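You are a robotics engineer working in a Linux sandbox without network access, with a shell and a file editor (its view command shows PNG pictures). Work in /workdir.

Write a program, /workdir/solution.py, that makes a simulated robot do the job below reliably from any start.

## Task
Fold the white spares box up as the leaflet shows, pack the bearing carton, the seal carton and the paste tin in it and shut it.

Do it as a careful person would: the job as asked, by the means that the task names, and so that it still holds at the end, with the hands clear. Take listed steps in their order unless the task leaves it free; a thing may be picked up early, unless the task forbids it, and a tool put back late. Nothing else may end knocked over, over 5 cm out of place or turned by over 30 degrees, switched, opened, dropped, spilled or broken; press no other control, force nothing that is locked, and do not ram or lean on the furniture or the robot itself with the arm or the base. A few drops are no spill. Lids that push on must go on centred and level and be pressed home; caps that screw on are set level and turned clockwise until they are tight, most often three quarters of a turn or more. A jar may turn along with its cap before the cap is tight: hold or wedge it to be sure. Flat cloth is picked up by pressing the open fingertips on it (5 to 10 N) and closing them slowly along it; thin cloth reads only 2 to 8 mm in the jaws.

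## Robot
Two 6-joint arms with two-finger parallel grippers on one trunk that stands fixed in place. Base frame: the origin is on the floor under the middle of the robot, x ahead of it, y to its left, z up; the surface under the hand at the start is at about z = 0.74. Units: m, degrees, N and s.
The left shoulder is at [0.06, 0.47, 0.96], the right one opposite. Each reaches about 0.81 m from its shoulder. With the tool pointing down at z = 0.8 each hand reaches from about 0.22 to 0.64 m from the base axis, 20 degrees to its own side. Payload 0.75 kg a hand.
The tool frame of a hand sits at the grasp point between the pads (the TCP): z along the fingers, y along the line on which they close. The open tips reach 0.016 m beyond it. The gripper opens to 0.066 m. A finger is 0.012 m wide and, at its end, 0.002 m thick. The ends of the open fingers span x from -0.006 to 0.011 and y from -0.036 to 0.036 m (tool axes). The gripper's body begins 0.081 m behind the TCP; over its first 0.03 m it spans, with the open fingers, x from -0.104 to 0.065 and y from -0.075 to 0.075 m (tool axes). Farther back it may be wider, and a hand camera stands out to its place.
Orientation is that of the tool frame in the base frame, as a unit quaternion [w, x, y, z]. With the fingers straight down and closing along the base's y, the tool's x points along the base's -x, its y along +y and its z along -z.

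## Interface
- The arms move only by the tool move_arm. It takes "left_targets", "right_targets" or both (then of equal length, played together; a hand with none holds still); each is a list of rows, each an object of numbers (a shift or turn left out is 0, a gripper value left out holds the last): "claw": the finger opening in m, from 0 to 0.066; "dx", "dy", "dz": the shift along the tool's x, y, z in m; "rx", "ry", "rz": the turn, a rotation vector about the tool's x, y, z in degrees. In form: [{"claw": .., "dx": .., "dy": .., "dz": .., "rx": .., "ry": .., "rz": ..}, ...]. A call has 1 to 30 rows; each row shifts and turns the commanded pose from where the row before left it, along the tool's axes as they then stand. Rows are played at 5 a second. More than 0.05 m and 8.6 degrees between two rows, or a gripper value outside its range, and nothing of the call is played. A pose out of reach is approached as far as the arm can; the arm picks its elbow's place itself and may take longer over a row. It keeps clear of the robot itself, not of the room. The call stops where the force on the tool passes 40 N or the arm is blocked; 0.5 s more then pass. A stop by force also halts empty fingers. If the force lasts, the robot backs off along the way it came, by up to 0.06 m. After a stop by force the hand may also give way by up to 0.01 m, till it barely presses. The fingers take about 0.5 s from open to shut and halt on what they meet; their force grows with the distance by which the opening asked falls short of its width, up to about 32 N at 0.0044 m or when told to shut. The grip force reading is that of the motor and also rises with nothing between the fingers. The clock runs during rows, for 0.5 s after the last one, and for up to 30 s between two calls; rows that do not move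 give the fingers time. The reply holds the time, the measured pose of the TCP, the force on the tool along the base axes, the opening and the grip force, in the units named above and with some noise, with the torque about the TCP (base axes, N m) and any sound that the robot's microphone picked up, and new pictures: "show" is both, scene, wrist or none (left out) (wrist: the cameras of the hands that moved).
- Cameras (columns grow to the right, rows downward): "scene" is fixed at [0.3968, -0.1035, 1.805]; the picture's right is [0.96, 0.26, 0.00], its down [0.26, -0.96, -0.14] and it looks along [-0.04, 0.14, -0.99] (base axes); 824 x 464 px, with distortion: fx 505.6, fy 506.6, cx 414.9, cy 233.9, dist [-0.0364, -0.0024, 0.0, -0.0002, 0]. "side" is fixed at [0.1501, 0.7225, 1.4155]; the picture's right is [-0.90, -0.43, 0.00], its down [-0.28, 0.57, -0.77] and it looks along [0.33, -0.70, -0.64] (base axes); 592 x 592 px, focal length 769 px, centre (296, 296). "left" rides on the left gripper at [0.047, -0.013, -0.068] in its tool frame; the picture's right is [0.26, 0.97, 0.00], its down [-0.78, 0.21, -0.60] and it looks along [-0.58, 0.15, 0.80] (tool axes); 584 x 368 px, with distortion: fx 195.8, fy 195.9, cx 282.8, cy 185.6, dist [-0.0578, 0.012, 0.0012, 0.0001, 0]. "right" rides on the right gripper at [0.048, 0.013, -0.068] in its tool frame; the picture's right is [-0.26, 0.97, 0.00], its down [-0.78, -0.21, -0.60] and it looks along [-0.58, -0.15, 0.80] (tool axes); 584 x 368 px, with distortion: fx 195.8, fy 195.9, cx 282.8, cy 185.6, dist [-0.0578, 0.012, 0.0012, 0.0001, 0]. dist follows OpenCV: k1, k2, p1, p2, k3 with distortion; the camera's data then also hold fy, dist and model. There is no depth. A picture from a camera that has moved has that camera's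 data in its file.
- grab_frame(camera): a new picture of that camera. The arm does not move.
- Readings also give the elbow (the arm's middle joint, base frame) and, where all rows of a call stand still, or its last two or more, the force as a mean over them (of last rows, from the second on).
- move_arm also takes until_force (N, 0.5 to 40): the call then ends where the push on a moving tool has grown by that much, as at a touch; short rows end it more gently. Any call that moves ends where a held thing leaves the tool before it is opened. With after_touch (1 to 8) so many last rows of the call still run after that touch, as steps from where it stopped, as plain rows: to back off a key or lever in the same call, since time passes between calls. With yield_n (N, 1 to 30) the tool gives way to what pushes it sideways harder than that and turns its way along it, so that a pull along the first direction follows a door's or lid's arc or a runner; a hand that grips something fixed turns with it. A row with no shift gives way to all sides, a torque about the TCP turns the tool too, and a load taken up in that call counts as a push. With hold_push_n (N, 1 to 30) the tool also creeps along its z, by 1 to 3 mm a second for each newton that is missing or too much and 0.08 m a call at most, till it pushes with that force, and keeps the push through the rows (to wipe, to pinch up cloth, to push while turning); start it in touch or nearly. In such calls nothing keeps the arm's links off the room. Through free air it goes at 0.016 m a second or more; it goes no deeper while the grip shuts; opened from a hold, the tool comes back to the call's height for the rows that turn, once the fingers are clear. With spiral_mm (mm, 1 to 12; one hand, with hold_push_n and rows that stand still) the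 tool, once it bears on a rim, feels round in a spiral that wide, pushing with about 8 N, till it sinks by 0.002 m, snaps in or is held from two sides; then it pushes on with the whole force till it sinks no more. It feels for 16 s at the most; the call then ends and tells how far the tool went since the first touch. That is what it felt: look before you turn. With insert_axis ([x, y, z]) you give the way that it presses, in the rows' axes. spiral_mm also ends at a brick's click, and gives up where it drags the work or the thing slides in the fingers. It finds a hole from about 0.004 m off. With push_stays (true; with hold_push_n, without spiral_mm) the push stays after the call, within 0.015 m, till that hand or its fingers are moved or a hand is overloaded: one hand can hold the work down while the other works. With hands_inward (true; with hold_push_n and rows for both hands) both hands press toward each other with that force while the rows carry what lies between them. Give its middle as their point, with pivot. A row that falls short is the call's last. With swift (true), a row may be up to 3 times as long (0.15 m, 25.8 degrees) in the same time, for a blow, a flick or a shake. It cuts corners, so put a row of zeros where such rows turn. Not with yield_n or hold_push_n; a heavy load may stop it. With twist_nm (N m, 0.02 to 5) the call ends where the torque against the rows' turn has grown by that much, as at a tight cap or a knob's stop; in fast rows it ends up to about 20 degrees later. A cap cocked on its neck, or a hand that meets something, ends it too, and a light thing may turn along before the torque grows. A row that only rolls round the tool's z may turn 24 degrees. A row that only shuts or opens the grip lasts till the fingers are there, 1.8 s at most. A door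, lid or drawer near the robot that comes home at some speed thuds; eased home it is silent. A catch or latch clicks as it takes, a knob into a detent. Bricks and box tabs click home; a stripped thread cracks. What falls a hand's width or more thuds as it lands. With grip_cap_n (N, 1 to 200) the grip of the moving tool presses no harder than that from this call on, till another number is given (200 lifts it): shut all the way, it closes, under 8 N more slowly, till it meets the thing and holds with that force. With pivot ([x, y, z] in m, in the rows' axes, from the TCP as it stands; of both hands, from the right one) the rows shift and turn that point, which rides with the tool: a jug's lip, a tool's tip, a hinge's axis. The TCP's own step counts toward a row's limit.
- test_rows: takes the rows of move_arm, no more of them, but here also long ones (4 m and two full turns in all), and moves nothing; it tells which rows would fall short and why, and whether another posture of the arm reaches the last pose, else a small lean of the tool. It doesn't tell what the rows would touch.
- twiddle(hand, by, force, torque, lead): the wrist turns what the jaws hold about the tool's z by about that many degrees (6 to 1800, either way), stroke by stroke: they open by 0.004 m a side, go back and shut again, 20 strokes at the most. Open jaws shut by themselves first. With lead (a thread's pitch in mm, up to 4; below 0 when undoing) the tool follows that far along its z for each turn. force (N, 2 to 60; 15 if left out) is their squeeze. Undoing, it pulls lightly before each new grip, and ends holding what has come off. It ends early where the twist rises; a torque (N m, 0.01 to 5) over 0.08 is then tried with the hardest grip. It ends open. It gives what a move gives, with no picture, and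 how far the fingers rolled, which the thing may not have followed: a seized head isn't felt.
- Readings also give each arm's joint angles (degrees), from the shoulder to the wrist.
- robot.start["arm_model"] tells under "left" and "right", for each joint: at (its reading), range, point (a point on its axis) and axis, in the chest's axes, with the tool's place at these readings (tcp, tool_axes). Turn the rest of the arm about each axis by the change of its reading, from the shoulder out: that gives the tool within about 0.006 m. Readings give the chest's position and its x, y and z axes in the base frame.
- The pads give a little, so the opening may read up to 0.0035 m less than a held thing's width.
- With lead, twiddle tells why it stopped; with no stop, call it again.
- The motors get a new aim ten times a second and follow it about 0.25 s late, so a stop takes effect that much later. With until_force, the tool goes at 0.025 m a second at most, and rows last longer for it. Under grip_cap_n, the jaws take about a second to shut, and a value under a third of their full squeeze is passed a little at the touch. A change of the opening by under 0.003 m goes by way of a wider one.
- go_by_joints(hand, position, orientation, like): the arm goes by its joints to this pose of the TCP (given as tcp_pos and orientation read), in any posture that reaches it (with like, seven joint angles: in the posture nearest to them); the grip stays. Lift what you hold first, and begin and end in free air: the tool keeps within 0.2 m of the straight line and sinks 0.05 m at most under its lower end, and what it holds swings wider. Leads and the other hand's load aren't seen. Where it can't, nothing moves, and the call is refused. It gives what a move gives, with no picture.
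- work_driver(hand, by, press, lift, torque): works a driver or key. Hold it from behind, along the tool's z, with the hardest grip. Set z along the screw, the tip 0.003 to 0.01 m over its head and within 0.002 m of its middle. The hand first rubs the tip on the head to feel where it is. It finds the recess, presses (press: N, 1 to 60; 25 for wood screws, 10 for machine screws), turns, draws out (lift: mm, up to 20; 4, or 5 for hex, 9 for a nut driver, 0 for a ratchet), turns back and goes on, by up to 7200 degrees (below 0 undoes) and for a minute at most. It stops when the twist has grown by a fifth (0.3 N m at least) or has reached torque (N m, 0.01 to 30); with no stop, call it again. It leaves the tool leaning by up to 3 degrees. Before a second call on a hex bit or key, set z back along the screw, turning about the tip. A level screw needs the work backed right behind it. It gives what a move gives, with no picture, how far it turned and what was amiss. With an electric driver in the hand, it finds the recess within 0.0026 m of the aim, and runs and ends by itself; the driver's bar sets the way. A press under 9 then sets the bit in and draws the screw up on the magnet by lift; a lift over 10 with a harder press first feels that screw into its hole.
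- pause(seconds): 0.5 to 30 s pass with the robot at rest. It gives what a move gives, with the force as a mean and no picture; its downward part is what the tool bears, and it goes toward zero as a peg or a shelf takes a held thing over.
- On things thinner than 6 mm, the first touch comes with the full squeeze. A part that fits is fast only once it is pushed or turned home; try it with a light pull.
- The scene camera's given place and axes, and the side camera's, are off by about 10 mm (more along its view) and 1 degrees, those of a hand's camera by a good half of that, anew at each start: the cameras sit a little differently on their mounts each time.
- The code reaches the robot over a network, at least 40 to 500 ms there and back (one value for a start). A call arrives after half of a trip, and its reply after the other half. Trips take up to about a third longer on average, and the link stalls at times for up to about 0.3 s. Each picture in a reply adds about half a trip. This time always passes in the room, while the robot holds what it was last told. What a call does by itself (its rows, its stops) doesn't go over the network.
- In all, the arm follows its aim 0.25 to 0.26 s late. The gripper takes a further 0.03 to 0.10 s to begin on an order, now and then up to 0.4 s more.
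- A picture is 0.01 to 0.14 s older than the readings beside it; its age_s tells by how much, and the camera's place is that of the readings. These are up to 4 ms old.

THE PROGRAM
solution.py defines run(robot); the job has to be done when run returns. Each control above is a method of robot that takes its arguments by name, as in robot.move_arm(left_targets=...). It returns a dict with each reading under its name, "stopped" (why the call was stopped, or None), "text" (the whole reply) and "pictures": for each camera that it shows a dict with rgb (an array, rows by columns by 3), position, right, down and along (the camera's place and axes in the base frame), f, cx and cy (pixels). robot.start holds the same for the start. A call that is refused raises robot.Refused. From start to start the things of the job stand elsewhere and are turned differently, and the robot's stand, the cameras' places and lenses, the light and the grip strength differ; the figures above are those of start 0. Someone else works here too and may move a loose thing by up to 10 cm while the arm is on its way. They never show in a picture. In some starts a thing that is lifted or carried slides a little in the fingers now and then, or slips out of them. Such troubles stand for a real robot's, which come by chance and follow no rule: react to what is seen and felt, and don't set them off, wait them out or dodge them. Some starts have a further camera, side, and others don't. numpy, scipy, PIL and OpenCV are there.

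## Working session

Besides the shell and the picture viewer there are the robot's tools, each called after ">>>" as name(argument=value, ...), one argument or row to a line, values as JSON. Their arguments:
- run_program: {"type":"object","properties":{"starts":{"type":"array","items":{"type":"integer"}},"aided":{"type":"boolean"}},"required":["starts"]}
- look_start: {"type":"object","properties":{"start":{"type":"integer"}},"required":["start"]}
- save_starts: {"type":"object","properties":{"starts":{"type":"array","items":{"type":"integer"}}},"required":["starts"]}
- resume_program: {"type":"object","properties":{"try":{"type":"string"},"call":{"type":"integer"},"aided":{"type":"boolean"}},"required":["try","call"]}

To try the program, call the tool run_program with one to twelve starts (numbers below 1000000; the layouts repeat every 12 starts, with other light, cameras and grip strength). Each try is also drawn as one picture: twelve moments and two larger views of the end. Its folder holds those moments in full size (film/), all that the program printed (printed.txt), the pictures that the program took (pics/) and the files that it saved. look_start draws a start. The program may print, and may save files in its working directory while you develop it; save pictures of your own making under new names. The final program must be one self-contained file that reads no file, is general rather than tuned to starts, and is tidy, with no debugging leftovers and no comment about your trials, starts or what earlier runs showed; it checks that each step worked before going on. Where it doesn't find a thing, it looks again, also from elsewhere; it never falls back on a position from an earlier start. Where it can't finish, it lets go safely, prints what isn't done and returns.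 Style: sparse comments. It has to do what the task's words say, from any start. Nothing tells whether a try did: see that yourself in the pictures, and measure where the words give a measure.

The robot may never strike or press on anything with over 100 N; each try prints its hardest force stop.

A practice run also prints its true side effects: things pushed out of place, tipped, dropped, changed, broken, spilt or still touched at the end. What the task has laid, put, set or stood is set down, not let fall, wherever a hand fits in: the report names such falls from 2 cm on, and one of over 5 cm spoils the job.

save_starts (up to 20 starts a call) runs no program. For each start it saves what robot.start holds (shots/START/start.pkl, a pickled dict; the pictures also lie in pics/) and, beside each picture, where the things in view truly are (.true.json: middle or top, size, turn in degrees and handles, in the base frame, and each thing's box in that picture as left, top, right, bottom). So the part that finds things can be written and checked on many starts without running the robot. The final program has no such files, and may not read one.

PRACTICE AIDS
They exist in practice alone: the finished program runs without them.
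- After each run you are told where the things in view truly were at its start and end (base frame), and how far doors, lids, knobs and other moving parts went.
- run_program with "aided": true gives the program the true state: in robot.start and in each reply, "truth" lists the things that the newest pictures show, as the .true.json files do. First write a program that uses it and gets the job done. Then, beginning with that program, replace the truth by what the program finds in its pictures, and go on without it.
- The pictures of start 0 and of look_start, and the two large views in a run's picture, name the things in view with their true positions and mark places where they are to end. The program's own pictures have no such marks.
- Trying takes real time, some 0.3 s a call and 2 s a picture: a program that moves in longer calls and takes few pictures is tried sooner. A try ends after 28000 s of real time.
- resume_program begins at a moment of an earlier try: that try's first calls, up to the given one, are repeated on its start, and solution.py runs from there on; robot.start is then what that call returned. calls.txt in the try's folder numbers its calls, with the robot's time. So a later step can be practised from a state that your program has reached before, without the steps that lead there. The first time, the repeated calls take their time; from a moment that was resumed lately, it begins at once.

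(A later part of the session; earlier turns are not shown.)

```bash
cd /workdir && cat src/a_geom.py src/b_arm.py src/bb_box.py
```

```text
import re
from functools import cache, lru_cache
from itertools import product
from typing import NamedTuple

import cv2
import numpy as np
from scipy.ndimage import map_coordinates, maximum_filter1d
from scipy.optimize import least_squares
from scipy.spatial.distance import cdist
from scipy.spatial.transform import Rotation

inv, norm = np.linalg.inv, np.linalg.norm
MM = 1e-3
TABLE = 0.74
CARD = 0.0028


class Failed(Exception):
    pass


class Stopped(Failed):
    pass


class OutOfReach(Failed):
    pass


class Rehearsed(Exception):
    pass


# ---------------------------------------------------------------- geometry

def rot(axis, a):
    c, s = np.cos(a), np.sin(a)
    if axis == 'z':
        return np.array([[c, -s, 0], [s, c, 0], [0, 0, 1.]])
    if axis == 'y':
        return np.array([[c, 0, s], [0, 1., 0], [-s, 0, c]])
    return np.array([[1., 0, 0], [0, c, -s], [0, s, c]])


def turn(v):
    return cv2.Rodrigues(np.array(v, float))[0]


def turn_of(R):
    return Rotation.from_matrix(R).as_rotvec()


def pose(R=np.eye(3), p=(0, 0, 0)):
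    T = np.eye(4)
    T[:3, :3], T[:3, 3] = R, p
    return T


def nudge(x):
    return pose(turn(x[:3]), x[3:6])


def carry(T, points):
    return np.asarray(points) @ T[:3, :3].T + T[:3, 3]


def unit(v):
    return np.asarray(v, float) / norm(v, axis=-1, keepdims=True)


def heading(degrees):
    return np.array([np.cos(np.radians(degrees)), np.sin(np.radians(degrees))])


def wrap(a):
    return (a + np.pi) % (2 * np.pi) - np.pi


def blend(A, B, s):
    R = A[:3, :3] @ turn(s * turn_of(A[:3, :3].T @ B[:3, :3]))
    return pose(R, A[:3, 3] + s * (B[:3, 3] - A[:3, 3]))


def aim(azimuth, lean, roll):
    azimuth, lean, roll = np.radians([azimuth, lean, roll])
    return rot('z', azimuth) @ rot('y', np.pi - lean) @ rot('z', roll)


def axes(z, y):
    z = unit(z)
    x = unit(np.cross(y, z))
    return np.c_[x, np.cross(z, x), z]


def on_table(place):
    return pose(rot('z', place[2]), [place[0], place[1], TABLE])


# ---------------------------------------------------------------- arms

SIDE = {'left': 1, 'right': -1}
UPPER, CRANK, FORE, HAND = np.hypot(.3, .05955), np.arctan2(.05955, .3), .3, .19974
LOW = np.radians([-172, -100, 24, -172, -102, -172])
HIGH = np.radians([172, 68, 156, 172, 123, 172])
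STIFFNESS = np.array([145, 265, 227, 70, 50, 10])
TIP = pose(p=[.0025, 0, .0155])
WIDE = 0.066


def shoulder(hand):
    return np.array([.06, .47 * SIDE[hand], .96])


def forward(hand, q):
    A = rot('z', q[0])
    B = A @ rot('y', q[1] + q[2])
    R = B @ rot('z', q[3]) @ rot('y', q[4]) @ rot('z', q[5])
    upper = (A @ rot('y', q[1] + CRANK))[:, 2]
    return pose(R, shoulder(hand) + UPPER * upper + FORE * B[:, 2] + HAND * R[:, 2])


def inverse(hand, T):
    """Joint angles for one pose or a stack of poses."""
    x, y, z = np.moveaxis(T[..., :3, 3] - HAND * T[..., :3, 2] - shoulder(hand), -1, 0)
    bend = np.arccos(np.clip((x * x + y * y + z * z - UPPER ** 2 - FORE ** 2) / (2 * UPPER * FORE), -1, 1))
    q1, q3 = np.arctan2(y, x), bend + CRANK
    q2 = np.arctan2(np.hypot(x, y), z) - CRANK - np.arctan2(FORE * np.sin(bend), UPPER + FORE * np.cos(bend))
    c1, s1, c, s = (np.asarray(v)[..., None] for v in (np.cos(q1), np.sin(q1), np.cos(q2 + q3), np.sin(q2 + q3)))
    out, across = c1 * T[..., 0, :3] + s1 * T[..., 1, :3], c1 * T[..., 1, :3] - s1 * T[..., 0, :3]
    under, ahead = c * out - s * T[..., 2, :3], s * out + c * T[..., 2, :3]
    return np.stack([q1, q2, q3, np.arctan2(across[..., 2], under[..., 2]), np.arccos(np.clip(ahead[..., 2], -1, 1)),
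                     np.arctan2(ahead[..., 1], -ahead[..., 0])], -1)


def drag(q):
    """Middle and half width of the band by which each joint trails its command."""
    rising = .85 + 1.24 * np.sin(q[1] + CRANK) + .88 * np.sin(q[1] + q[2])
    plus = np.array([-.14, .22, .03, -.17, -.2, -.13])
    minus = np.array([.15, rising, .87, .17, .25, .17])
    return np.radians(plus + minus) / 2, np.radians(minus - plus) / 2


class Step(NamedTuple):
    """A pose of the fingertips, the opening asked for, and a force to exert at a spot of the hand."""
    pose: np.ndarray
    claw: float
    push: np.ndarray = np.zeros(3)
    spot: np.ndarray = np.zeros(3)

    def shifted(self, by):
        return self._replace(pose=pose(p=by) @ self.pose)

    def raised(self, by):
        return self.shifted([0, 0, by])

    def pressing(self, force):
        return self._replace(push=np.array([0, 0, -force]))

    def opened(self, claw):
        return self._replace(claw=claw)

    def toward(self, other, s):
        return Step(blend(self.pose, other.pose, s), other.claw, self.push + s * (other.push - self.push), other.spot)


class Arm:
    """One arm. Its poses are true poses of the point between the fingertips' ends."""

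    def __init__(self, hand):
        self.hand = hand
        self.errors = np.zeros(21)
        self.mount = None
        self.command = None
        self.way = np.zeros(6)
        self.trim = np.zeros(6)
        self.step = Step(np.eye(4), WIDE)
        self.claw = WIDE
        self.ready = self.at_rest = False

    def read(self, reply):
        q = np.radians(np.delete(reply[self.hand + '_joint angles'], 2))
        q[[0, 3, 5]] *= -SIDE[self.hand]
        miss = reply[self.hand + '_tcp_pos'] - forward(self.hand, q)[:3, 3]
        J = self.jacobian(q)
        self.q = q + J.T @ np.linalg.solve(J @ J.T + .003 * np.eye(3), miss)
        self.opening = reply[self.hand + '_opening']
        self.force = np.array(reply[self.hand + '_contact_force'])

    def jacobian(self, q, point=(0, 0, 0)):
        at = carry(forward(self.hand, q), point)
        return np.array([carry(forward(self.hand, q + d), point) - at for d in 1e-5 * np.eye(6)]).T / 1e-5

    def effort(self, q, step):
        """By how much the joints must be commanded beyond q to push as the step asks."""
        if not step.push.any():
            return np.zeros(6)
        return step.push @ self.jacobian(q, carry(TIP, step.spot)) / STIFFNESS

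    def base(self, errors=None):
        foot = shoulder(self.hand)
        return pose(p=foot) @ nudge((self.errors if errors is None else errors)[6:12]) @ pose(p=-foot)

    def true(self, q, errors=None):
        e = self.errors if errors is None else errors
        q = q + e[:6]
        q[2] += .011 * np.sin(q[1] + q[2])
        return self.base(e) @ forward(self.hand, q) @ TIP @ pose(p=e[12:15])

    def eye(self, errors=None):
        return self.mount @ nudge((self.errors if errors is None else errors)[15:])

    @property
    def tip(self):
        return self.true(self.q)

    def joints(self, T):
        read = inv(self.base()) @ T @ inv(TIP)
        for _ in range(4):
            q = inverse(self.hand, read) - self.errors[:6]
            read = forward(self.hand, q + self.errors[:6]) @ inv(self.true(q)) @ T
        return q

    def reaches(self, T):
        q = self.joints(T)
        return bool(np.all(q > LOW) and np.all(q < HIGH))

    def commands(self, steps):
        """Commanded poses that take the joints through the steps in spite of their friction."""
        at, out = self.joints(self.step.pose) if self.step.push.any() else self.q, []
        for step in steps:
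            q = np.clip(self.joints(step.pose), LOW - .02, HIGH + .02)
            change, effort = q - at, self.effort(q, step)
            way = np.sign(effort) if norm(step.push) > norm(self.step.push) + 4 else self.way
            moves = (np.abs(change) > np.radians(.4 if effort.any() else .12)) | (change * way > 0)
            way = np.where(moves, np.sign(change), way)
            self.trim = self.trim * (way == self.way) * np.exp(-np.abs(change) / .2)
            self.way, self.step, at = way, step, np.where(moves, q, at)
            middle, half = drag(q)
            if way[1] < 0 and step.push[2] < -.9 * norm(step.push):
                half[1] *= -.4
            out.append(forward(self.hand, q - middle + half * way + self.trim + effort))
        return out

    def make_up(self, share=1.):
        short = self.joints(self.step.pose) - self.q
        self.trim = np.clip(self.trim + share * short * ((short * self.way > 0) | (short * self.trim < 0)), -.016, .016)

    def row_to(self, T, claw):
        D = inv(self.command) @ T
        values = np.r_[D[:3, 3], np.degrees(turn_of(D[:3, :3]))]
        row = dict(zip(('dx', 'dy', 'dz', 'rx', 'ry', 'rz'), map(float, values.round(9))))
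        self.command, claw = T, float(np.clip(claw, 0, WIDE))
        if abs(claw - self.claw) > .003:
            row['claw'] = self.claw = claw
        return row


def steps_between(A, B, shift, degrees):
    angle = np.degrees(norm(turn_of(A[:3, :3].T @ B[:3, :3])))
    return max(1, int(np.ceil(max(norm(B[:3, 3] - A[:3, 3]) / shift, angle / degrees) - 1e-6)))


# ---------------------------------------------------------------- the box

# Box frame: origin under the middle of the floor, y toward the front wall, z up; figures in mm.
# Each panel: its parent, the middle of its crease, the way it points when flat, and its outline.
def mirrored(half):
    return half + [(-x, y) for x, y in half[::-1]]


def panel_table():
    panels = {
        'floor': (None, (0, 0), (0, 1), mirrored([(86.5, -81.5), (86.5, 81.5)])),
        'front': ('floor', (0, 81.5), (0, 1), mirrored([(86.5, 81.5), (86.5, 132.5)])),
        'top': ('front', (0, 132.5), (0, 1), mirrored([(83.3, 132.5), (83.3, 139)])),
        'inner': ('top', (0, 139), (0, 1), mirrored([(83.3, 139), (80.5, 187.3), (64, 187.3), (62, 190.3),
                                                     (32, 190.3), (30, 187.3)])),
        'back': ('floor', (0, -81.5), (0, -1), mirrored([(86.5, -133), (86.5, -81.5)])),
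        'lid': ('back', (0, -133), (0, -1), mirrored([(82.7, -285.5), (82.7, -133)])),
        'tuck': ('lid', (0, -285.5), (0, -1), mirrored([(65.4, -328), (77.2, -285.5)]))}
    for m, s in ((1, '+'), (-1, '-')):
        for name, parent, (x, y), (u, v), outline in (
                ('side', 'floor', (86.5, 0), (1, 0), [(86.5, -78.5), (137, -78.5), (137, 78.5), (86.5, 78.5)]),
                ('front ear', 'side' + s, (112, 78.5), (0, 1),
                 [(89.2, 78.5), (135, 78.5), (135, 117), (125, 137), (89.2, 137)]),
                ('back ear', 'side' + s, (112, -78.5), (0, -1),
                 [(89.2, -137), (125, -137), (135, -117), (135, -78.5), (89.2, -78.5)]),
                ('wing', 'lid', (82.7, -208), (1, 0), [(82.7, -278.5), (124.6, -262.2), (124.6, -185.5), (116.8, -170),
                                                       (106.2, -153.6), (94.7, -142.5), (82.7, -138.2)])):
            panels[name + s] = (parent, (m * x, y), (m * u, v), [(m * a, b) for a, b in outline[::m]])
    return panels


PANELS = panel_table()
UP = np.array([0, 0, 1.])


def family(name):
    return [name] + [n for child, (parent, *_) in PANELS.items() if parent == name for n in family(child)]


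@cache
def crease(name):
    """Frame of a crease in the flat blank: x into the panel, y along the crease, z up."""
    _, (x, y), (u, v), _ = PANELS[name]
    return pose(rot('z', np.arctan2(v, u)), [x * MM, y * MM, CARD / 2])


@lru_cache(200)
def creased(name, angle):
    return crease(name) @ pose(rot('y', -np.radians(angle))) @ inv(crease(name))


def folded(place, angles):
    """For each panel, the motion that takes it from the flat blank to where it is."""
    frames = {None: on_table(place)}
    for name, (parent, *_) in PANELS.items():
        frames[name] = frames[parent] @ creased(name, angles.get(name, 0))
    return frames


def slabs(place, angles, but=()):
    frames, out = folded(place, angles), []
    for name, (*_, outline) in PANELS.items():
        if name not in but:
            low, high = np.r_[np.min(outline, 0) * MM, 0], np.r_[np.max(outline, 0) * MM, CARD]
            out.append((frames[name] @ pose(p=(low + high) / 2), (high - low) / 2))
    return out


# ---------------------------------------------------------------- room for the hands

FINGER_BALLS = np.array([(0, 2, -5, 3), (0, 6, -16, 6), (0, 7, -30, 10), (-9, 11, -47, 11), (9, 11, -47, 11),
                         (-16, 13, -67, 13), (16, 13, -67, 13), (0, 14, -85, 16)]) * MM
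BODY_BALLS = np.array([(x, y, -107, 13) for x in (-18, 13) for y in (-64, -32, 0, 32, 64)] + [
    (50, -13, -97, 18), (50, 13, -97, 18), (-88, 0, -143, 33), (-55, 0, -135, 24),
    (0, 0, -145, 44), (0, 0, -180, 40), (0, 0, -215, 40)]) * MM
FINGERS = 2 * len(FINGER_BALLS)
RADII = np.r_[FINGER_BALLS[:, 3], FINGER_BALLS[:, 3], BODY_BALLS[:, 3], [.04] * 6]


def balls(arm, poses, claws):
    """Joint angles, and spheres that fill fingers, hand and forearm, for a stack of tip poses."""
    q = inverse(arm.hand, inv(arm.base()) @ poses @ inv(TIP))
    finger = FINGER_BALLS[:, :3] + np.asarray(claws)[..., None, None] * [0, .5, 0]
    body = np.broadcast_to(BODY_BALLS[:, :3], finger.shape[:-2] + (len(BODY_BALLS), 3))
    local = np.concatenate([finger, finger * [1, -1, 1], body], -2)
    centres = local @ np.swapaxes(poses[..., :3, :3], -1, -2) + poses[..., None, :3, 3]
    a, b = q[..., 0], q[..., 1] + CRANK
    elbow = shoulder(arm.hand) + UPPER * np.stack([np.cos(a) * np.sin(b), np.sin(a) * np.sin(b), np.cos(b)], -1)
    wrist, elbow = centres[..., -1:, :], carry(arm.base(), elbow)[..., None, :]
    forearm = wrist + np.linspace(.15, 1, 6)[:, None] * (elbow - wrist)
    return q - arm.errors[:6], np.concatenate([centres, forearm], -2)


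def distance(points, blocks):
    best = np.full(points.shape[:-1], np.inf)
    for T, half in blocks:
        beyond = np.abs((points - T[:3, 3]) @ T[:3, :3]) - half
        best = np.minimum(best, norm(np.maximum(beyond, 0), axis=-1) + np.minimum(beyond.max(-1), 0))
    return best
```

```bash
cd /workdir && cat src/c_see.py src/cc_scene.py
```

```text
# ---------------------------------------------------------------- pictures

ALPHA, T0, T1 = .5, .025, .09


class Picture:
    def __init__(self, data):
        self.rgb = np.asarray(data['rgb'])
        u, _, v = np.linalg.svd(np.array([data['right'], data['down'], data['along']], float).T)
        self.given = self.pose = pose(u @ v, data['position'])
        self.focal = np.array([data['f'], data.get('fy', data['f'])])
        self.centre = np.array([data['cx'], data['cy']])
        self.dist = np.array(data.get('dist', np.zeros(5)), float)
        self.soft = cv2.GaussianBlur(self.rgb.astype(np.float32), (0, 0), .7)
        self.pale = np.log(self.soft[..., 2] + 10) - ALPHA * np.log(self.soft[..., 0] + 10)
        value = self.soft.max(2)
        dark = (value < .33 * np.percentile(value, 95)).astype(np.uint8)
        self.dark = cv2.dilate(cv2.morphologyEx(dark, cv2.MORPH_OPEN, np.ones((7, 7))), np.ones((9, 9)))

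    def place(self, camera, slack, spheres):
        """Tells where it was taken from, how surely, and what hides part of the view."""
        self.start, self.pose, self.slack = camera, camera, slack
        for *centre, radius in spheres:
            sight = centre - camera[:3, 3]
            if sight @ camera[:3, 2] > 1.5 * radius:
                rim = np.array([heading(a) for a in range(0, 360, 30)]) @ axes(sight, camera[:3, 1])[:, :2].T
                cv2.fillConvexPoly(self.dark, np.int32(self.project(centre + 1.15 * radius * rim)), 1)
        return self

    def project(self, points, camera=None):
        T = self.pose if camera is None else camera
        c = (points - T[:3, 3]) @ T[:3, :3]
        depth = np.maximum(c[..., 2], np.hypot(c[..., 0], c[..., 1]) / 3 + 1e-6)
        x, y = c[..., 0] / depth, c[..., 1] / depth
        k1, k2, p1, p2, k3 = self.dist
        r = np.minimum(x * x + y * y, 4)
        g = 1 + r * (k1 + r * (k2 + r * k3))
        bent = [x * g + 2 * p1 * x * y + p2 * (r + 2 * x * x), y * g + p1 * (r + 2 * y * y) + 2 * p2 * x * y]
        return np.stack(bent, -1) * self.focal + self.centre

    def on_plane(self, uv, z):
        x, y = cv2.undistortPoints(((uv - self.centre) / self.focal)[None, None], np.eye(3), self.dist)[0, 0]
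        ray = self.pose[:3, :3] @ [x, y, 1]
        return self.pose[:3, 3] + ray * (z - self.pose[2, 3]) / min(ray[2], -.01)

    def shows(self, uv, margin=4):
        return np.all((uv > margin) & (uv < np.array(self.rgb.shape[1::-1]) - 1 - margin), -1)

    def clear(self, uv):
        return self.shows(uv) & (map_coordinates(self.dark, uv.T[::-1], order=0, cval=1).T == 0)

    def across(self, points, along, camera=None):
        uv = self.project(points, camera)
        t = unit(self.project(points + 1e-5 * along, camera) - uv + 1e-12)
        return uv, t[..., ::-1] * [1, -1]

    def steps(self, uv, n):
        """From 0 to 1, how surely the picture turns from white to brown here."""
        white, brown = (cv2.remap(self.pale, np.float32(uv + s * n), None, cv2.INTER_LINEAR) for s in (-1, 1))
        return np.clip((white - brown - T0) / (T1 - T0), 0, 1)

    def edges(self, points, along, reach, camera=None, of_fingers=False, pale=False):
        """Seeks, across model edges, the step from light on the right hand to dark on the left."""
        uv, n = self.across(points, along, camera)
        index = np.flatnonzero(self.shows(uv))
        uv, n = uv[index], n[index]
        s = np.arange(-reach - 1, reach + 1.01, .5)
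        line = (uv[:, None] + s[:, None] * n[:, None]).T[::-1]
        v = map_coordinates(350 * self.pale if pale else self.soft[..., 2], line, order=1, mode='nearest').T
        fall = v[:, :-2] - v[:, 2:]
        if not of_fingers:
            fall *= map_coordinates(self.dark, line, order=0, cval=1).T[:, 1:-1] == 0
        s, rows = s[1:-1], np.arange(len(index))
        k = np.argmax(fall * np.exp(-.5 * (s / reach) ** 2), 1).clip(1, len(s) - 2)
        before, peak, after = fall[rows, k - 1], fall[rows, k], fall[rows, k + 1]
        shift = s[k] + .5 * np.clip(.5 * (before - after) / np.minimum(before - 2 * peak + after, -1e-6), -1, 1)
        good = (peak > 8) & (before > 0) & (after > 0)
        return index[good], (uv + shift[:, None] * n)[good], n[good]

    def from_above(self, xs, ys, z):
        X, Y = np.meshgrid(xs, ys)
        uv = self.project(np.stack([X, Y, np.full_like(X, z)], -1)).astype(np.float32)
        return cv2.remap(self.soft, uv[..., 0], uv[..., 1], cv2.INTER_LINEAR)


# The box frame: origin under the middle of the floor, y toward the front wall, z up; figures in mm.
OUTLINE = [(0, 187.3), (30, 187.3), (32, 190.3), (62, 190.3), (64, 187.3), (80.5, 187.3), (83.3, 139),
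           (83.3, 132.5), (86.5, 132.5), (86.5, 78.5), (89.2, 78.5), (89.2, 137), (125, 137), (135, 117),
           (135, 78.5), (137, 78.5), (137, -78.5), (135, -78.5), (135, -117), (125, -137), (89.2, -137),
           (89.2, -78.5), (86.5, -78.5), (86.5, -133), (82.7, -133), (82.7, -138.2), (94.7, -142.5),
           (106.2, -153.6), (116.8, -170), (124.6, -185.5), (124.6, -262.2), (82.7, -278.5), (82.7, -285.5),
           (77.2, -285.5), (65.4, -328), (0, -328)]
SLOT = [(29, 72.2), (65, 72.2), (65, 76.4), (29, 76.4)]
FINGER_EDGES = [((9.9, 13.1, -25), (5, 2.2, 0)), ((5, 0, 0), (-4.7, 0, 0)), ((-4.7, 0, 0), (-21.2, 4.6, -45))]


def blank_edges():
    points, along = [], []
    for line in (OUTLINE, SLOT):
        for a, b in zip(np.array(line[:-1], float), np.array(line[1:], float)):
            length = norm(b - a)
            if length > 5.5:
                for s in np.linspace(2, length - 2, max(2, int(length / 4))) / length:
                    for m in (1, -1):
                        points.append(np.r_[(a + s * (b - a)) * [m, 1] * MM, CARD])
                        along.append(np.r_[(b - a) / length * [1, m], 0])
    return np.array(points), np.array(along)


def finger_edges(opening):
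    points, along = [], []
    for m in (1, -1):
        for a, b in np.array(FINGER_EDGES) * MM:
            for s in np.linspace(.15, .85, 8):
                points.append((a + s * (b - a) + [0, opening / 2, 0]) * [1, m, 1])
                along.append(unit(b - a) * [m, 1, m])
    return np.array(points), np.array(along)


EDGE_POINTS, EDGE_ALONG = blank_edges()


def fit_camera(picture, points, along, camera, reaches, slack=(.1, .02), of_fingers=False):
    """Moves a camera till the model's edges lie on the picture's. Gives it and the matches that fit."""
    x, slack = np.zeros(6), np.repeat(slack, 3)
    for reach in reaches:
        index, uv, n = picture.edges(points, along, reach, camera @ nudge(x), of_fingers)

        def misfit(x):
            across = ((picture.project(points[index], camera @ nudge(x)) - uv) * n).sum(1)
            return np.r_[across, x / slack * reach / 2]

        x = least_squares(misfit, x, loss='cauchy', f_scale=reach / 5, x_scale=slack, max_nfev=15).x
    good = np.abs(misfit(x)[:-6]) < 1
    return camera @ nudge(x), (points[index[good]], uv[good], n[good])


def seek_camera(picture, points, along, camera):
    """As fit_camera, from several starts, till most of the edges in view match."""
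    best = (0, None)
    for x, y in sorted(product((0, -.022, .022, -.044, .044), repeat=2), key=norm)[:21]:
        for reaches in ((14, 8, 5, 3, 2), (30, 20, 12, 8, 5, 3, 2)):
            fitted, found = fit_camera(picture, points, along, pose(p=[x, y, 0]) @ camera, reaches)
            share = len(found[0]) / (picture.clear(picture.project(points, fitted)).sum() + 25)
            best = max(best, (share, found), key=lambda b: b[0])
            if share > .73:
                return best
    return best


def find_blank(picture):
    """Place (x, y, yaw) of the flat blank, sought over the whole table, and how well it matches."""
    cell = .004
    xs, ys = np.arange(-.2, 1.1, cell), np.arange(-.95, .8, cell)
    view = picture.from_above(xs, ys, TABLE)
    pale = np.log(view[..., 2] + 20)
    lit = cv2.erode((view.max(2) > .4 * np.percentile(view.max(2), 97)).astype(np.uint8), np.ones((5, 5)))

    def slopes(image):
        image = cv2.GaussianBlur(image, (0, 0), 1.2)
        return np.dstack([cv2.Sobel(image, cv2.CV_32F, 1, 0), cv2.Sobel(image, cv2.CV_32F, 0, 1)])

    seen = slopes(pale) * lit[..., None]
    seen /= norm(seen, axis=2, keepdims=True) + .25
    half = np.array(OUTLINE) + [0, 70]
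    shape = np.r_[half, half[::-1] * [-1, 1]] * MM / cell
    best = (-1, None)
    for yaw in np.radians(np.arange(-180, 180, 2.5)):
        R = rot('z', yaw)[:2, :2]
        drawn = cv2.fillPoly(np.zeros((145, 145), np.uint8), [np.int32((shape @ R.T + 72) * 16)], 1, shift=4)
        pattern = slopes(drawn.astype(np.float32))
        match = cv2.matchTemplate(seen, pattern, cv2.TM_CCORR) / norm(pattern, axis=2).sum()
        _, score, _, (i, j) = cv2.minMaxLoc(match)
        if score > best[0]:
            best = (score, np.r_[[xs[i + 72], ys[j + 72]] + R @ [0, .07], yaw])
    return best[1], best[0]


def fit_blank(picture, place, reaches=(6, 4, 2, 2)):
    for reach in reaches:
        B = on_table(place)
        index, uv, n = picture.edges(carry(B, EDGE_POINTS), EDGE_ALONG @ B[:3, :3].T, reach)
        if len(index) < 20:
            return place, 0

        def misfit(x):
            return ((picture.project(carry(on_table(x), EDGE_POINTS[index])) - uv) * n).sum(1)

        place = least_squares(misfit, place, loss='cauchy', f_scale=reach / 4, x_scale=[.1, .1, 1]).x
    return place, (np.abs(misfit(place)) < 1).sum() / len(EDGE_POINTS)


def fit_arm(arm, views, finger_views):
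    """Joint zeros, base, tip and camera mount that explain all that the hand's camera saw."""
    spread = np.r_[np.radians([.7, .7, .7, 2, 2, 3, .5, .5, .7]), .015, .015, .006, [.001] * 3,
                   np.radians([.5] * 3), [.004] * 3]

    def misfit(x):
        errors = x * spread
        eye, parts = arm.eye(errors), [x * .6]
        for picture, q, (points, uv, n) in views:
            across = ((picture.project(points, arm.true(q, errors) @ eye) - uv) * n).sum(1) - .2
            parts.append(across * np.sqrt(12 / len(points)))
        for picture, (points, uv, n) in finger_views:
            parts.append(((picture.project(points, eye) - uv) * n).sum(1) / np.sqrt(len(finger_views)))
        return np.concatenate(parts)

    fit = least_squares(misfit, arm.errors / spread, loss='soft_l1', max_nfev=20)
    arm.errors = fit.x * spread
    return [norm(part) / np.sqrt(12) for part in np.split(fit.fun[21:], np.cumsum([len(v[2][0]) for v in views]))[:-1]]


def learn(arm, picture, points, along, views, finger_views):
    _, fingers = fit_camera(picture, *finger_edges(arm.opening), arm.eye(), (20, 12, 8, 4, 2), (.01, .01), True)
    if len(fingers[0]) > 40:
        finger_views.append((picture, fingers))
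    share, found = seek_camera(picture, points, along, arm.tip @ arm.eye())
    if share > .45:
        views.append((picture, arm.q, found))
        misfits = fit_arm(arm, views, finger_views)
        if max(misfits) > .7 and len(views) > 1:
            del views[np.argmax(misfits)]
            fit_arm(arm, views, finger_views)


# ---------------------------------------------------------------- the table and what lies on it

CELL = .004
XS, YS = np.arange(0, 1.1, CELL), np.arange(-.95, .8, CELL)
WHITE, WOOD = np.array([220, 217, 210]), np.array([170, 145, 112])


def tint(rgb):
    level = np.log(rgb + 5)
    return level[..., :2] - level[..., 1:]


def features(rgb):
    return np.dstack([tint(rgb), .8 * np.log(rgb[..., 1] + 5)])


def disc(radius):
    return cv2.getStructuringElement(cv2.MORPH_ELLIPSE, (2 * radius + 1,) * 2)


def opened(mask):
    return cv2.morphologyEx(mask.astype(np.uint8), cv2.MORPH_OPEN, disc(2)) > 0


def patches(mask, least):
    count, labels, stats, _ = cv2.connectedComponentsWithStats(mask.astype(np.uint8))
    return [labels == k for k in range(1, count) if stats[k, cv2.CC_STAT_AREA] >= least]


def hull(mask):
    return cv2.convexHull(cv2.findNonZero(mask.astype(np.uint8)))[:, 0]


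def cells(points):
    return (np.asarray(points)[..., :2] - [XS[0], YS[0]]) / CELL


def read_map(values, points):
    return map_coordinates(values, np.moveaxis(cells(points), -1, 0)[::-1], order=1, mode='nearest')


def covered(polygon):
    return cv2.fillPoly(np.zeros((len(YS), len(XS)), np.uint8), [np.int32(np.round(polygon))], 1) > 0


def away_from(mask):
    return cv2.distanceTransform((~mask).astype(np.uint8), cv2.DIST_L2, 5) * CELL


def blank_outline(place):
    return carry(on_table(place), np.pad(mirrored(OUTLINE), ((0, 0), (0, 1))) * MM)


class Tabletop:
    """Where the table is and where it is bare, from a picture with the flat blank in it."""

    def __init__(self, picture, place):
        view = picture.from_above(XS, YS, TABLE)
        colour, value = cv2.GaussianBlur(tint(view), (0, 0), 1.2), view.max(2)
        off_blank = away_from(covered(cells(blank_outline(place))))
        lit = value > .45 * np.median(value[off_blank == 0])
        levels = np.dstack([colour * [1.3, 1], .25 * cv2.GaussianBlur(np.log(value + 5), (0, 0), .7)]).astype(np.float32)
        change = norm(cv2.morphologyEx(levels, cv2.MORPH_GRADIENT, disc(1)), axis=2)
        beside = lit & (off_blank > .016) & (off_blank < .04)
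        even = lit & (off_blank > .004) & (change < max(.02, 2.2 * np.percentile(change[beside], 35)))
        wood, white = np.median(colour[beside & even], 0), np.median(colour[lit & (off_blank == 0)], 0)
        parts = [p for p in patches(cv2.erode(even.astype(np.uint8), disc(2)), 50)
                 if (p & beside).any() and norm(np.median(colour[p & beside], 0) - wood) < .07]
        touching = np.array([(p & beside).sum() for p in parts])
        core = np.any(np.array(parts)[touching > .15 * touching.max()], 0)
        bare = away_from(core) < .015
        table = covered(hull(bare | (away_from(off_blank > 0) > .06)))
        self.depth = away_from(~table) - away_from(table)
        weights = cv2.GaussianBlur(np.dstack([levels, np.ones_like(value)]) * core[..., None], (0, 0), 12)
        plain = norm(levels - weights[..., :3] / (weights[..., 3:] + 1e-9), axis=2) < .06
        self.clutter = opened(~bare & ~plain & (off_blank > .02) & (self.depth > .015))
        pale = opened(lit & ~bare & (off_blank > .02) & (norm(colour - white, axis=2) < .17))
        rims = [sheet & (away_from(bare) < .016) & (self.depth > .02) for sheet in patches(pale, 1200)]
        rim = max(rims, key=lambda r: (r & (off_blank < .25)).sum(), default=np.zeros(1))
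        self.boards = [self.board(rim, place)] if rim.sum() > 40 else []
        self.bare = bare

    @staticmethod
    def board(rim, place):
        """A block for the leaflet, which leans back from the edge that it stands on."""
        rim = np.argwhere(rim)[:, ::-1] * CELL + [XS[0], YS[0]]
        best = (0,)
        for a in np.arctan2(*place[1::-1]) + np.radians(np.arange(-45, 46)):
            depth, along = (rim @ rot('z', a)[:2, :2]).T
            foot = depth < np.percentile(depth, 3) + .012
            best = max(best, (foot.sum(), a, np.percentile(depth, 3), along[foot].min(), along[foot].max()))
        _, a, depth, low, high = best
        foot = pose(rot('z', a)) @ pose(rot('y', np.radians(25)), [depth, (low + high) / 2, TABLE])
        return foot @ pose(p=[.06, 0, .16]), np.array([.06, max(.21, .42 - (high - low) / 2), .17])

    def forget(self, item):
        self.clutter &= away_from(covered(cells(carry(on_table(item.place), item.ring())))) > .03

    def inside(self, points):
        return read_map(self.depth, points)

    def clear(self, points):
        return read_map(away_from(self.clutter) - away_from(~self.clutter), points)


class Item:
    """A thing to be packed, known by its size and its print."""

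    def __init__(self, name, size, colour, is_round=False):
        self.name, self.size, self.colour, self.is_round = name, np.array(size) * MM, np.array(colour), is_round
        self.place, self.packed = None, False

    def ring(self, scale=1.):
        if self.is_round:
            ring = [(np.cos(a) / 2, np.sin(a) / 2, 0) for a in np.linspace(0, 2 * np.pi, 24, endpoint=False)]
        else:
            ring = [(-.5, -.5, 0), (.5, -.5, 0), (.5, .5, 0), (-.5, .5, 0)]
        return np.array(ring) * self.size * scale

    def block(self):
        return on_table(self.place) @ pose(p=(CARD * self.packed + self.size[2] / 2) * UP), self.size / 2

    def likeness(self, yaw, foot, ground):
        """How it looks from above at 1 mm a pixel, when its foot seems shifted by so much."""
        R, drawn = rot('z', yaw), np.full((168, 168, 3), ground, np.float32)
        top = self.ring() @ R.T
        if self.is_round:
            layers = (np.r_[top, top + foot], .55 * WHITE), (top, .85 * WHITE), (self.ring(.87), self.colour)
        else:
            label = (self.ring([.88, .58, 0]) - [0, .13 * self.size[1], 0]) @ R.T
            layers = (np.r_[top, top + foot], .7 * self.colour), (top, self.colour), (label, .92 * WHITE)
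        for points, colour in layers:
            cv2.fillConvexPoly(drawn, cv2.convexHull(np.int32((points[:, :2] * 2000 + 83.5) * 8)), colour.tolist(), shift=3)
        return features(cv2.GaussianBlur(cv2.resize(drawn, (84, 84), interpolation=cv2.INTER_AREA), (0, 0), 1.5))

    def match(self, picture, x, y, z, ground, yaws):
        near = np.arange(-59.5, 60) * MM
        seen = features(picture.from_above(x + near, y + near, z))
        sight, found = picture.pose[:3, 3] - [x, y, z - self.size[2]], []
        for yaw in [0.] if self.is_round else yaws:
            pattern = self.likeness(yaw, sight * self.size[2] / sight[2], ground)
            u, v = cv2.minMaxLoc(cv2.matchTemplate(seen, pattern, cv2.TM_CCOEFF_NORMED))[3]
            own = norm(pattern - pattern[0, 0], axis=2) > .001
            a, b = (unit((f[own] - f[own].mean(0)).ravel() + 1e-9) for f in (pattern, seen[v:v + 84, u:u + 84]))
            found.append((a @ b, (x + (u - 18) * MM, y + (v - 18) * MM, yaw)))
        return max(found)

    def sight(self, picture, table, middle, reach, on_card=False):
        """The best match within reach of a point: its score and its place."""
        z, ground = TABLE + self.size[2] + CARD * on_card, WHITE * .85 if on_card else WOOD
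        xs, ys = (np.arange(c - reach - .06, c + reach + .06, CELL) for c in middle[:2])
        view = picture.from_above(xs, ys, z)
        around = cv2.medianBlur(view.astype(np.uint8), 31).astype(np.float32)
        hue = unit(tint(self.colour) - tint(ground))
        along, across = np.moveaxis((tint(view) - tint(around)) @ [[hue[0], -hue[1]], [hue[1], hue[0]]], -1, 0)
        strength = np.clip(along - np.abs(across) - .08, 0, .6) * (np.minimum(view.max(2), around.max(2)) > 30)
        strength = cv2.morphologyEx(cv2.GaussianBlur(strength, (0, 0), 4), cv2.MORPH_TOPHAT, disc(14))
        strength *= table.inside(np.stack(np.meshgrid(xs, ys), -1)) > -.02
        best = (0, (0, 0, 0))
        for _ in range(12):
            _, peak, _, (i, j) = cv2.minMaxLoc(strength[15:-15, 15:-15])
            cv2.circle(strength, (i + 15, j + 15), 11, 0, -1)
            if peak < .015 or best[0] > .72:
                break
            found = self.match(picture, xs[i + 15], ys[j + 15], z, ground, np.radians(range(0, 360, 15)))
            if found[0] > best[0] - .15:
                x, y, yaw = found[1]
                best = max(best, self.match(picture, x, y, z, ground, yaw + np.radians(np.arange(-12, 12.1, 1.5))))
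        return best[0], np.array(best[1])


def spares():
    return [Item('bearing carton', (58, 34, 19), (55, 120, 80)), Item('seal carton', (56, 46, 18), (220, 125, 55)),
            Item('paste tin', (44, 44, 19), (65, 100, 145), True)]
```

```bash
cd /workdir && cat src/cd_track.py src/d_move.py src/ee_watch.py
```

```text
# ---------------------------------------------------------------- finding the box in pictures

NAMED = list(PANELS)


def panel_map():
    drawn = np.full((660, 660), -1, np.int32)
    for k, (*_, outline) in enumerate(PANELS.values()):
        cv2.fillPoly(drawn, [np.int32((np.array(outline) + 329.5) * 8)], k, shift=3)
    return drawn


def panel_at(x, y, drawn=panel_map()):
    return drawn[tuple((v / MM + 330).clip(0, 659).astype(int) for v in (y, x))]


def seam_table():
    """Points on both faces of the flat blank's cut edges and creases."""
    seams = [(panel_at(*(p - .002 * np.cross(UP, a))[:2]), p - CARD / 2 * UP, a, True) for p, a in zip(EDGE_POINTS, EDGE_ALONG)]
    for k, name in enumerate(NAMED[1:], 1):
        H, half = crease(name), .02 if 'ear' in name else .068
        seams += [(k, H[:3, 3] + s * H[:3, 1], H[:3, 1], False) for s in np.arange(-half, half + .001, .008)]
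    return np.array([seam + (face,) for seam in seams for face in (1, -1)],
                    [('panel', int), ('point', float, 3), ('along', float, 3), ('cut', bool), ('face', int)])


SEAMS = seam_table()


def dot(a, b):
    return np.einsum('...i,...i', a, b)[..., None]


def stacked(place, angles):
    frames = folded(place, angles)
    return np.array([frames[name] for name in NAMED])


def outlines(picture, frames, names):
    """Where the picture should step from white card to a cut edge or the table, for a stack of states of the box."""
    seams = SEAMS[np.isin(SEAMS['panel'], [NAMED.index(name) for name in names])]
    T, eye, face, cut = frames[:, seams['panel']], picture.pose[:3, 3], seams['face'][:, None], seams['cut'][:, None]
    middle, along = (np.einsum('hnij,nj->hni', T[..., :3, :3], seams[key]) for key in ('point', 'along'))
    middle, normal = middle + T[..., :3, 3], T[..., :3, 2]
    far = norm(eye - middle, axis=-1, keepdims=True)
    sight, pixel, outward = (eye - middle) / far, far / picture.focal[0], np.cross(normal, along)
    across = np.cross(sight, along)
    length = norm(across, axis=-1, keepdims=True) + 1e-9
    across /= length
    width = cut * CARD * dot(outward, sight) / length / pixel
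    strip = width > .6
    way = np.sign(np.where(strip, -face * dot(normal, across), np.where(cut, dot(outward, across), face)))
    points = middle + face * CARD / 2 * np.where(cut, normal, 1.2 * across)
    points -= strip * np.maximum(0, .7 - .27 * width) * pixel * way * across
    probes = points + np.where(strip, -1, 1) * way * across * (1.5 * pixel + .0005)
    back = inv(frames)
    origin = (back[..., :3, :3] @ eye + back[..., :3, 3])[..., None]
    rays = back[..., :3, :3] @ np.swapaxes(probes - eye, 1, 2)[:, None]
    share = (CARD / 2 - origin[:, :, 2]) / (rays[:, :, 2] + 1e-12)
    own = np.arange(len(NAMED))[:, None]
    hits = (share > 0) & (panel_at(*(origin[:, :, k] + share * rays[:, :, k] for k in (0, 1))) == own)
    hidden = (hits & (own != seams['panel']) & (share < 1 - .001 / far[:, None, :, 0])).any(1)
    white = np.where(cut, (face * dot(normal, sight) > 0) * np.interp(face * normal[..., 2:], [-.3, .4], [0, 1]), .4)[..., 0]
    plain = np.where(strip[..., 0], ~hidden * np.where(hits.any(1), .8, np.clip(width[..., 0] - 1.2, 0, .6)), white * ~hits.any(1))
    weight = plain * picture.clear(picture.project(points)) * np.minimum(1, .0013 * length / pixel)[..., 0]
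    return seams['panel'], points, way * along, weight


def support(picture, frames, names):
    """For a stack of states: how much of these panels' outlines is found, and how much should be."""
    _, points, along, weight = outlines(picture, frames, names)
    uv, n = picture.across(points, along)
    return np.array([(weight * picture.steps(uv, n)).sum(1), weight.sum(1)])


def bent(angles, name, angle):
    """The wall top and the inner wall are mostly hidden, so they are taken to roll over as the front wall rises."""
    if name == 'front':
        angles = bent(angles, 'inner', np.interp(angle, [5, 50, 86], [min(20, bend(angles, 'inner')), 113, 179]))
    top = np.interp(angle, [0, 113, 180], [0, 40, 88])
    return {**angles, **({'top': top, 'inner': angle - top} if name == 'inner' else {name: angle})}


def bend(angles, name):
    return angles.get(name, 0) + (angles.get('top', 0) if name == 'inner' else 0)


def seek_place(picture, place, angles, names, reach):
    """The place within reach where the box matches the fixed camera's picture best."""
    _, (points,), (along,), (weight,) = outlines(picture, stacked(place, angles)[None], names)
    pick = np.flatnonzero(weight > .15)[::3]
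    middle, (rows, columns) = points[pick].mean(0), picture.pale.shape
    half = int(reach * picture.focal[0] / norm(middle - picture.pose[:3, 3]))
    grid = np.stack(np.meshgrid(np.arange(columns), np.arange(rows)), -1)
    maps = [np.pad(cv2.blur(np.where(picture.dark, .3, picture.steps(grid, heading(a))), (3, 3)), half) for a in range(0, 360, 30)]
    best = (0,)
    for yaw in np.arange(-5 * reach, 5 * reach, .02):
        R = rot('z', yaw)
        uv, n = picture.across((points[pick] - middle) @ R.T + middle, along[pick] @ R.T)
        ways = np.round(np.degrees(np.arctan2(n[:, 1], n[:, 0])) / 30).astype(int)
        votes = sum(w * maps[k][v:v + 2 * half + 1, u:u + 2 * half + 1]
                    for w, k, (u, v) in zip(weight[pick], ways, uv.round().astype(int).clip(0, [columns - 1, rows - 1])))
        _, most, _, at = cv2.minMaxLoc(votes)
        best = max(best, (most, yaw, at))
    _, yaw, at = best
    moved = picture.on_plane(picture.project(middle) + at - half, middle[2])
    return np.r_[moved[:2] + rot('z', yaw)[:2, :2] @ (place[:2] - middle[:2]), place[2] + yaw]


def seek_bend(pictures, place, angles, name, own):
    """The best score and angles when one crease is bent through all its range."""
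    grid = np.arange(-80 if 'ear' in name else 0, 96 if name in ('front', 'lid') else 118, .8 if name == 'lid' else 1.4)
    frames = np.array([stacked(place, bent(angles, name, a)) for a in grid])
    found, sought = sum(support(picture, frames, own) for picture in pictures)
    score = found - .35 * sought - .01 * np.abs(grid - bend(angles, name))
    return score.max(), bent(angles, name, grid[score.argmax()])


def fit_box(pictures, place, angles, names, loose, reaches):
    """Moves the box, its loose creases and the cameras a little, till the outlines lie on the pictures' edges."""
    spread = np.r_[.01, .01, .05, list(loose.values()), np.ravel([np.repeat(p.slack, 3) for p in pictures])]
    x, first = np.zeros(len(spread)), 3 + len(loose)

    def state(x):
        now = angles
        for name, change in zip(loose, x[3:]):
            now = bent(now, name, bend(angles, name) + change)
        return place + x[:3], now

    def cameras(x):
        return [p.start @ nudge(v) for p, v in zip(pictures, x[first:].reshape(-1, 6))]

    x[first:] = np.ravel([np.r_[turn_of(D[:3, :3]), D[:3, 3]] for D in (inv(p.start) @ p.pose for p in pictures)])
    for reach in reaches:
        frames, matches, weights = stacked(*state(x)), [], []
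        for picture in pictures:
            panel, (points,), (along,), (weight,) = outlines(picture, frames[None], names)
            shown = np.flatnonzero(weight)
            index, uv, n = picture.edges(points[shown], along[shown], reach, pale=True)
            index = shown[index]
            matches.append((panel[index], inv(frames)[panel[index]] @ np.c_[points[index], np.ones(len(index))][..., None], uv, n))
            weights.append(weight[index])

        def misfit(x):
            frames = stacked(*state(x))
            return np.concatenate([dot(picture.project((frames[panel] @ points)[:, :3, 0], camera) - uv, n)[:, 0]
                                   for picture, camera, (panel, points, uv, n) in zip(pictures, cameras(x), matches)])

        miss, change = misfit(x), np.zeros(len(x))
        J = np.array([misfit(x + d) - miss for d in np.diag(spread) * 1e-3]).T / 1e-3
        for scale in reach * np.array([1, .5, .3, .2, .2]):
            w = np.concatenate(weights) / (1 + ((miss + J @ change) / scale) ** 2)
            change = -np.linalg.solve((J.T * w) @ J + np.eye(len(x)), (J.T * w) @ miss + x / spread)
        x = x + change * spread
        for picture, camera in zip(pictures, cameras(x)):
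            picture.pose = camera
    return state(x)


def share_found(pictures, place, angles, names):
    found, sought = sum(support(picture, stacked(place, angles)[None], names)[:, 0] for picture in pictures)
    return found / (sought + 1), sought


def measure(pictures, place, angles, parts):
    """The box's place and angles from the fixed camera's picture and any others; the parts may have bent by any amount."""
    steady = [name for name in NAMED if not any(name in family(part) for part in parts)]
    for reach in (.035, .15):
        found, _ = fit_box(pictures[:1], seek_place(pictures[0], place, angles, steady, reach), angles, steady, {}, (3,))
        if share_found(pictures[:1], found, angles, steady)[0] > .6:
            break
    place, _ = fit_box(pictures, found, angles, steady, {}, (7, 4))
    for part in parts:
        own = [name for name in family(part) if name == part or name not in parts]
        if part == 'lid':
            backs = np.arange(0, 91, 6.)
            for _ in range(2):
                options = [seek_bend(pictures, place, bent(angles, 'back', a), 'lid', family('back')) for a in backs]
                _, angles = max(options, key=lambda option: option[0])
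                backs = angles['back'] + np.array([-4, -2, 0, 2, 4])
        elif part != 'back':
            _, angles = seek_bend(pictures, place, angles, part, own)
    loose = {name: 10 if name in parts else 1.5 for name in NAMED if name != 'top' and (name in parts or abs(bend(angles, name)) > 20)}
    return fit_box(pictures, place, angles, NAMED, loose, (3, 2, 2))


# ---------------------------------------------------------------- moving

def evenly(stations, pace):
    steps = []
    for a, b in zip(stations, stations[1:]):
        n = max(steps_between(a.pose, b.pose, pace, 3), int(abs(b.claw - a.claw) / .0031))
        steps += [a.toward(b, s).opened(a.claw + s * (b.claw - a.claw)) for s in np.arange(1, n + 1) / n]
    return steps


class Body:
    def __init__(self, robot):
        self.robot = robot
        self.left, self.right = self.arms = Arm('left'), Arm('right')
        self.clicks, self.carrying, self.rehearsing = 0, False, False
        self.note(robot.start)

    def note(self, reply):
        self.reply = reply
        self.clicks += sum(line.count('click') for line in reply['text'].split('\n') if line.startswith('heard'))
        for arm in self.arms:
            arm.read(reply)
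        return reply

    def go(self, arm, T):
        """Goes by joints; afterwards the commanded pose is known exactly."""
        x, y, z, w = Rotation.from_matrix(T[:3, :3]).as_quat()
        like = np.degrees(inverse(arm.hand, T))
        like[[0, 3, 5]] *= -SIDE[arm.hand]
        reply = self.note(self.robot.go_by_joints(hand=arm.hand, position=T[:3, 3].tolist(),
                                                  orientation=[float(v) for v in (w, x, y, z)],
                                                  like=np.insert(like, 2, 0).tolist()))
        arm.command = T
        return reply['stopped']

    def jump(self, arm, q):
        stopped = self.go(arm, forward(arm.hand, q - drag(q)[0]))
        if stopped:
            self.give_up([arm], stopped)
        arm.step, arm.way, arm.trim = Step(arm.true(q), arm.claw), np.zeros(6), np.zeros(6)

    def give_up(self, arms, why):
        for arm in arms:
            arm.command, arm.at_rest = forward(arm.hand, arm.q - drag(arm.q)[0]), False
            arm.step, arm.way, arm.trim = Step(arm.tip, arm.claw), np.zeros(6), np.zeros(6)
        raise Stopped('an arm was ' + why.split(';')[0].split(' (the readings')[0])

    def send(self, aims, **options):
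        """aims: for each row, the commanded pose and the opening of each arm that moves."""
        while aims:
            targets = {arm.hand + '_targets': [arm.row_to(*a[arm]) for a in aims[:30]] for arm in aims[0]}
            stopped = self.note(self.robot.move_arm(**targets, **options))['stopped']
            if not stopped:
                aims = aims[30:]
            elif 'left the tool' not in stopped or self.carrying:
                self.give_up(aims[0], stopped)
            else:
                # Card that slides in the fingers ends the call, but is no mishap.
                row = re.search(r'row (\d+)', stopped)
                aims = aims[min(int(row[1]) if row else 30, len(aims)) - 1:]
                for arm in self.arms:
                    if arm in aims[0] or arm.hand + ' hand' in stopped:
                        self.go(arm, aims[0][arm][0] if arm in aims[0] else arm.command)
                for arm in aims[0]:
                    arm.claw = -1

    def play(self, paths, **options):
        """paths: for each arm that moves, equally many steps."""
        poses = {arm: [arm.command] + arm.commands(steps) for arm, steps in paths.items()}
        aims = []
        for arm in paths:
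            arm.at_rest = False
        for k in range(len(next(iter(paths.values())))):
            n = max(steps_between(p[k], p[k + 1], .04, 7.5) for p in poses.values())
            aims += [{arm: (blend(p[k], p[k + 1], i / n), paths[arm][k].claw) for arm, p in poses.items()}
                     for i in range(1, n + 1)]
        self.send(aims, **options)

    def move(self, arm, stations, pace=.015, degrees=6, **options):
        """Straight lines through the stations."""
        steps = []
        for a, b in zip([arm.step] + stations, stations):
            n = steps_between(a.pose, b.pose, pace, degrees)
            steps += [a.toward(b, (k + 1) / n) for k in range(n)]
        self.play({arm: steps}, **options)

    def glide(self, arm, stations, pace=.004, **options):
        """As move, but the fingers open or shut evenly on the way."""
        self.play({arm: evenly([arm.step] + stations, pace)}, **options)

    def track(self, arm, stations, pace=.004):
        """As glide, but bit by bit, making up for what the joints lag."""
        steps = evenly([arm.step] + stations, pace)
        for k in range(0, len(steps), 4):
            self.play({arm: steps[k:k + 4]})
            arm.make_up(.7)
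        self.settle(arm, .002, 2)

    def swing(self, arm, q, claw):
        start = arm.joints(arm.step.pose)
        n = int(np.max(np.abs(q - start) / np.radians([4, 4, 5, 7, 7, 7]))) + 1
        self.play({arm: [Step(arm.true(start + (q - start) * (k + 1) / n), claw) for k in range(n)]})

    def settle(self, arm, within=.001, tries=3):
        for _ in range(tries):
            if norm((arm.tip - arm.step.pose)[:3, 3]) < within:
                break
            arm.make_up()
            self.play({arm: [arm.step]})

    def grip(self, arm, claw, **options):
        arm.claw, arm.step = -1, arm.step.opened(claw)
        self.send([{arm: (arm.command, claw)}], **options)

    def look(self, camera):
        return Picture(self.robot.grab_frame(camera=camera)['pictures'][camera])


# ---------------------------------------------------------------- watching

class Watcher(Planner):
    def view(self, point, across=np.zeros(3), far=.19):
        """A picture of a point from the hand that gets there best, if possible at right angles to `across`."""
        found, card = [], self.card()
        for arm in (a for a in self.arms if a.ready):
            plans, eye = [], arm.eye()[:3, 3]
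            ray = unit([.016, 0, 0] - eye)
            for lean, skew, roll, more in product(range(0, 41, 10), (-40, 0, 40), (0, -90, 90), (0, .04, .09)):
                R = aim(bearing(arm, point) + skew, lean, roll)
                step = Step(pose(R, point - R @ (eye + (far + more) * ray)), WIDE)
                plans.append(Plan(.3 * lean + .03 * (abs(skew) + abs(roll)) + 250 * more + 50 * (R @ ray @ across) ** 2
                                  + 6 * arm.at_rest + 20 * norm(point - shoulder(arm.hand)), [step]))
            found += self.rank(arm, plans, card, [(T, half + .025) for T, half in card])[:1]
        if not found:
            raise OutOfReach('no hand camera can get near enough')
        plan = min(found, key=lambda p: p.cost)
        self.park(self.other(plan.arm))
        self.travel(plan.arm, plan.steps[0])
        return self.glance(plan.arm)

    def glance(self, arm):
        self.play({arm: [arm.step]})
        picture = self.look(arm.hand)
        picture.pose, picture.hand, picture.balls = arm.tip @ arm.eye(), (arm.tip, arm.opening), self.spheres(self.other(arm))
        return picture

    def spheres(self, *arms):
        return np.concatenate([np.c_[balls(arm, arm.tip, arm.opening)[1], RADII] for arm in arms])

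    def scene(self):
        picture = self.look('scene')
        picture.pose, picture.balls = self.scene_pose, self.spheres(*self.arms)
        return picture

    def locate(self, *parts):
        """Finds out where the box is now and how far these parts of it are folded."""
        name, pictures = (*parts, 'floor')[0], []
        T = folded(self.place, self.angles)[name]
        try:
            pictures.append(self.view(carry(T, np.r_[np.mean(PANELS[name][3], 0) * MM, 0]), T[:3, 2] * bool(parts), .19 if parts else .24))
        except OutOfReach:
            pass
        for arm in self.arms:
            self.park(arm)
        self.measure([self.scene()] + pictures, parts)

    def measure(self, pictures, parts):
        pass

    def stayed(self, picture):
        return True

    def peek(self, arm):
        if not self.stayed(self.glance(arm)):
            raise Stopped('the box is not where it was')
```

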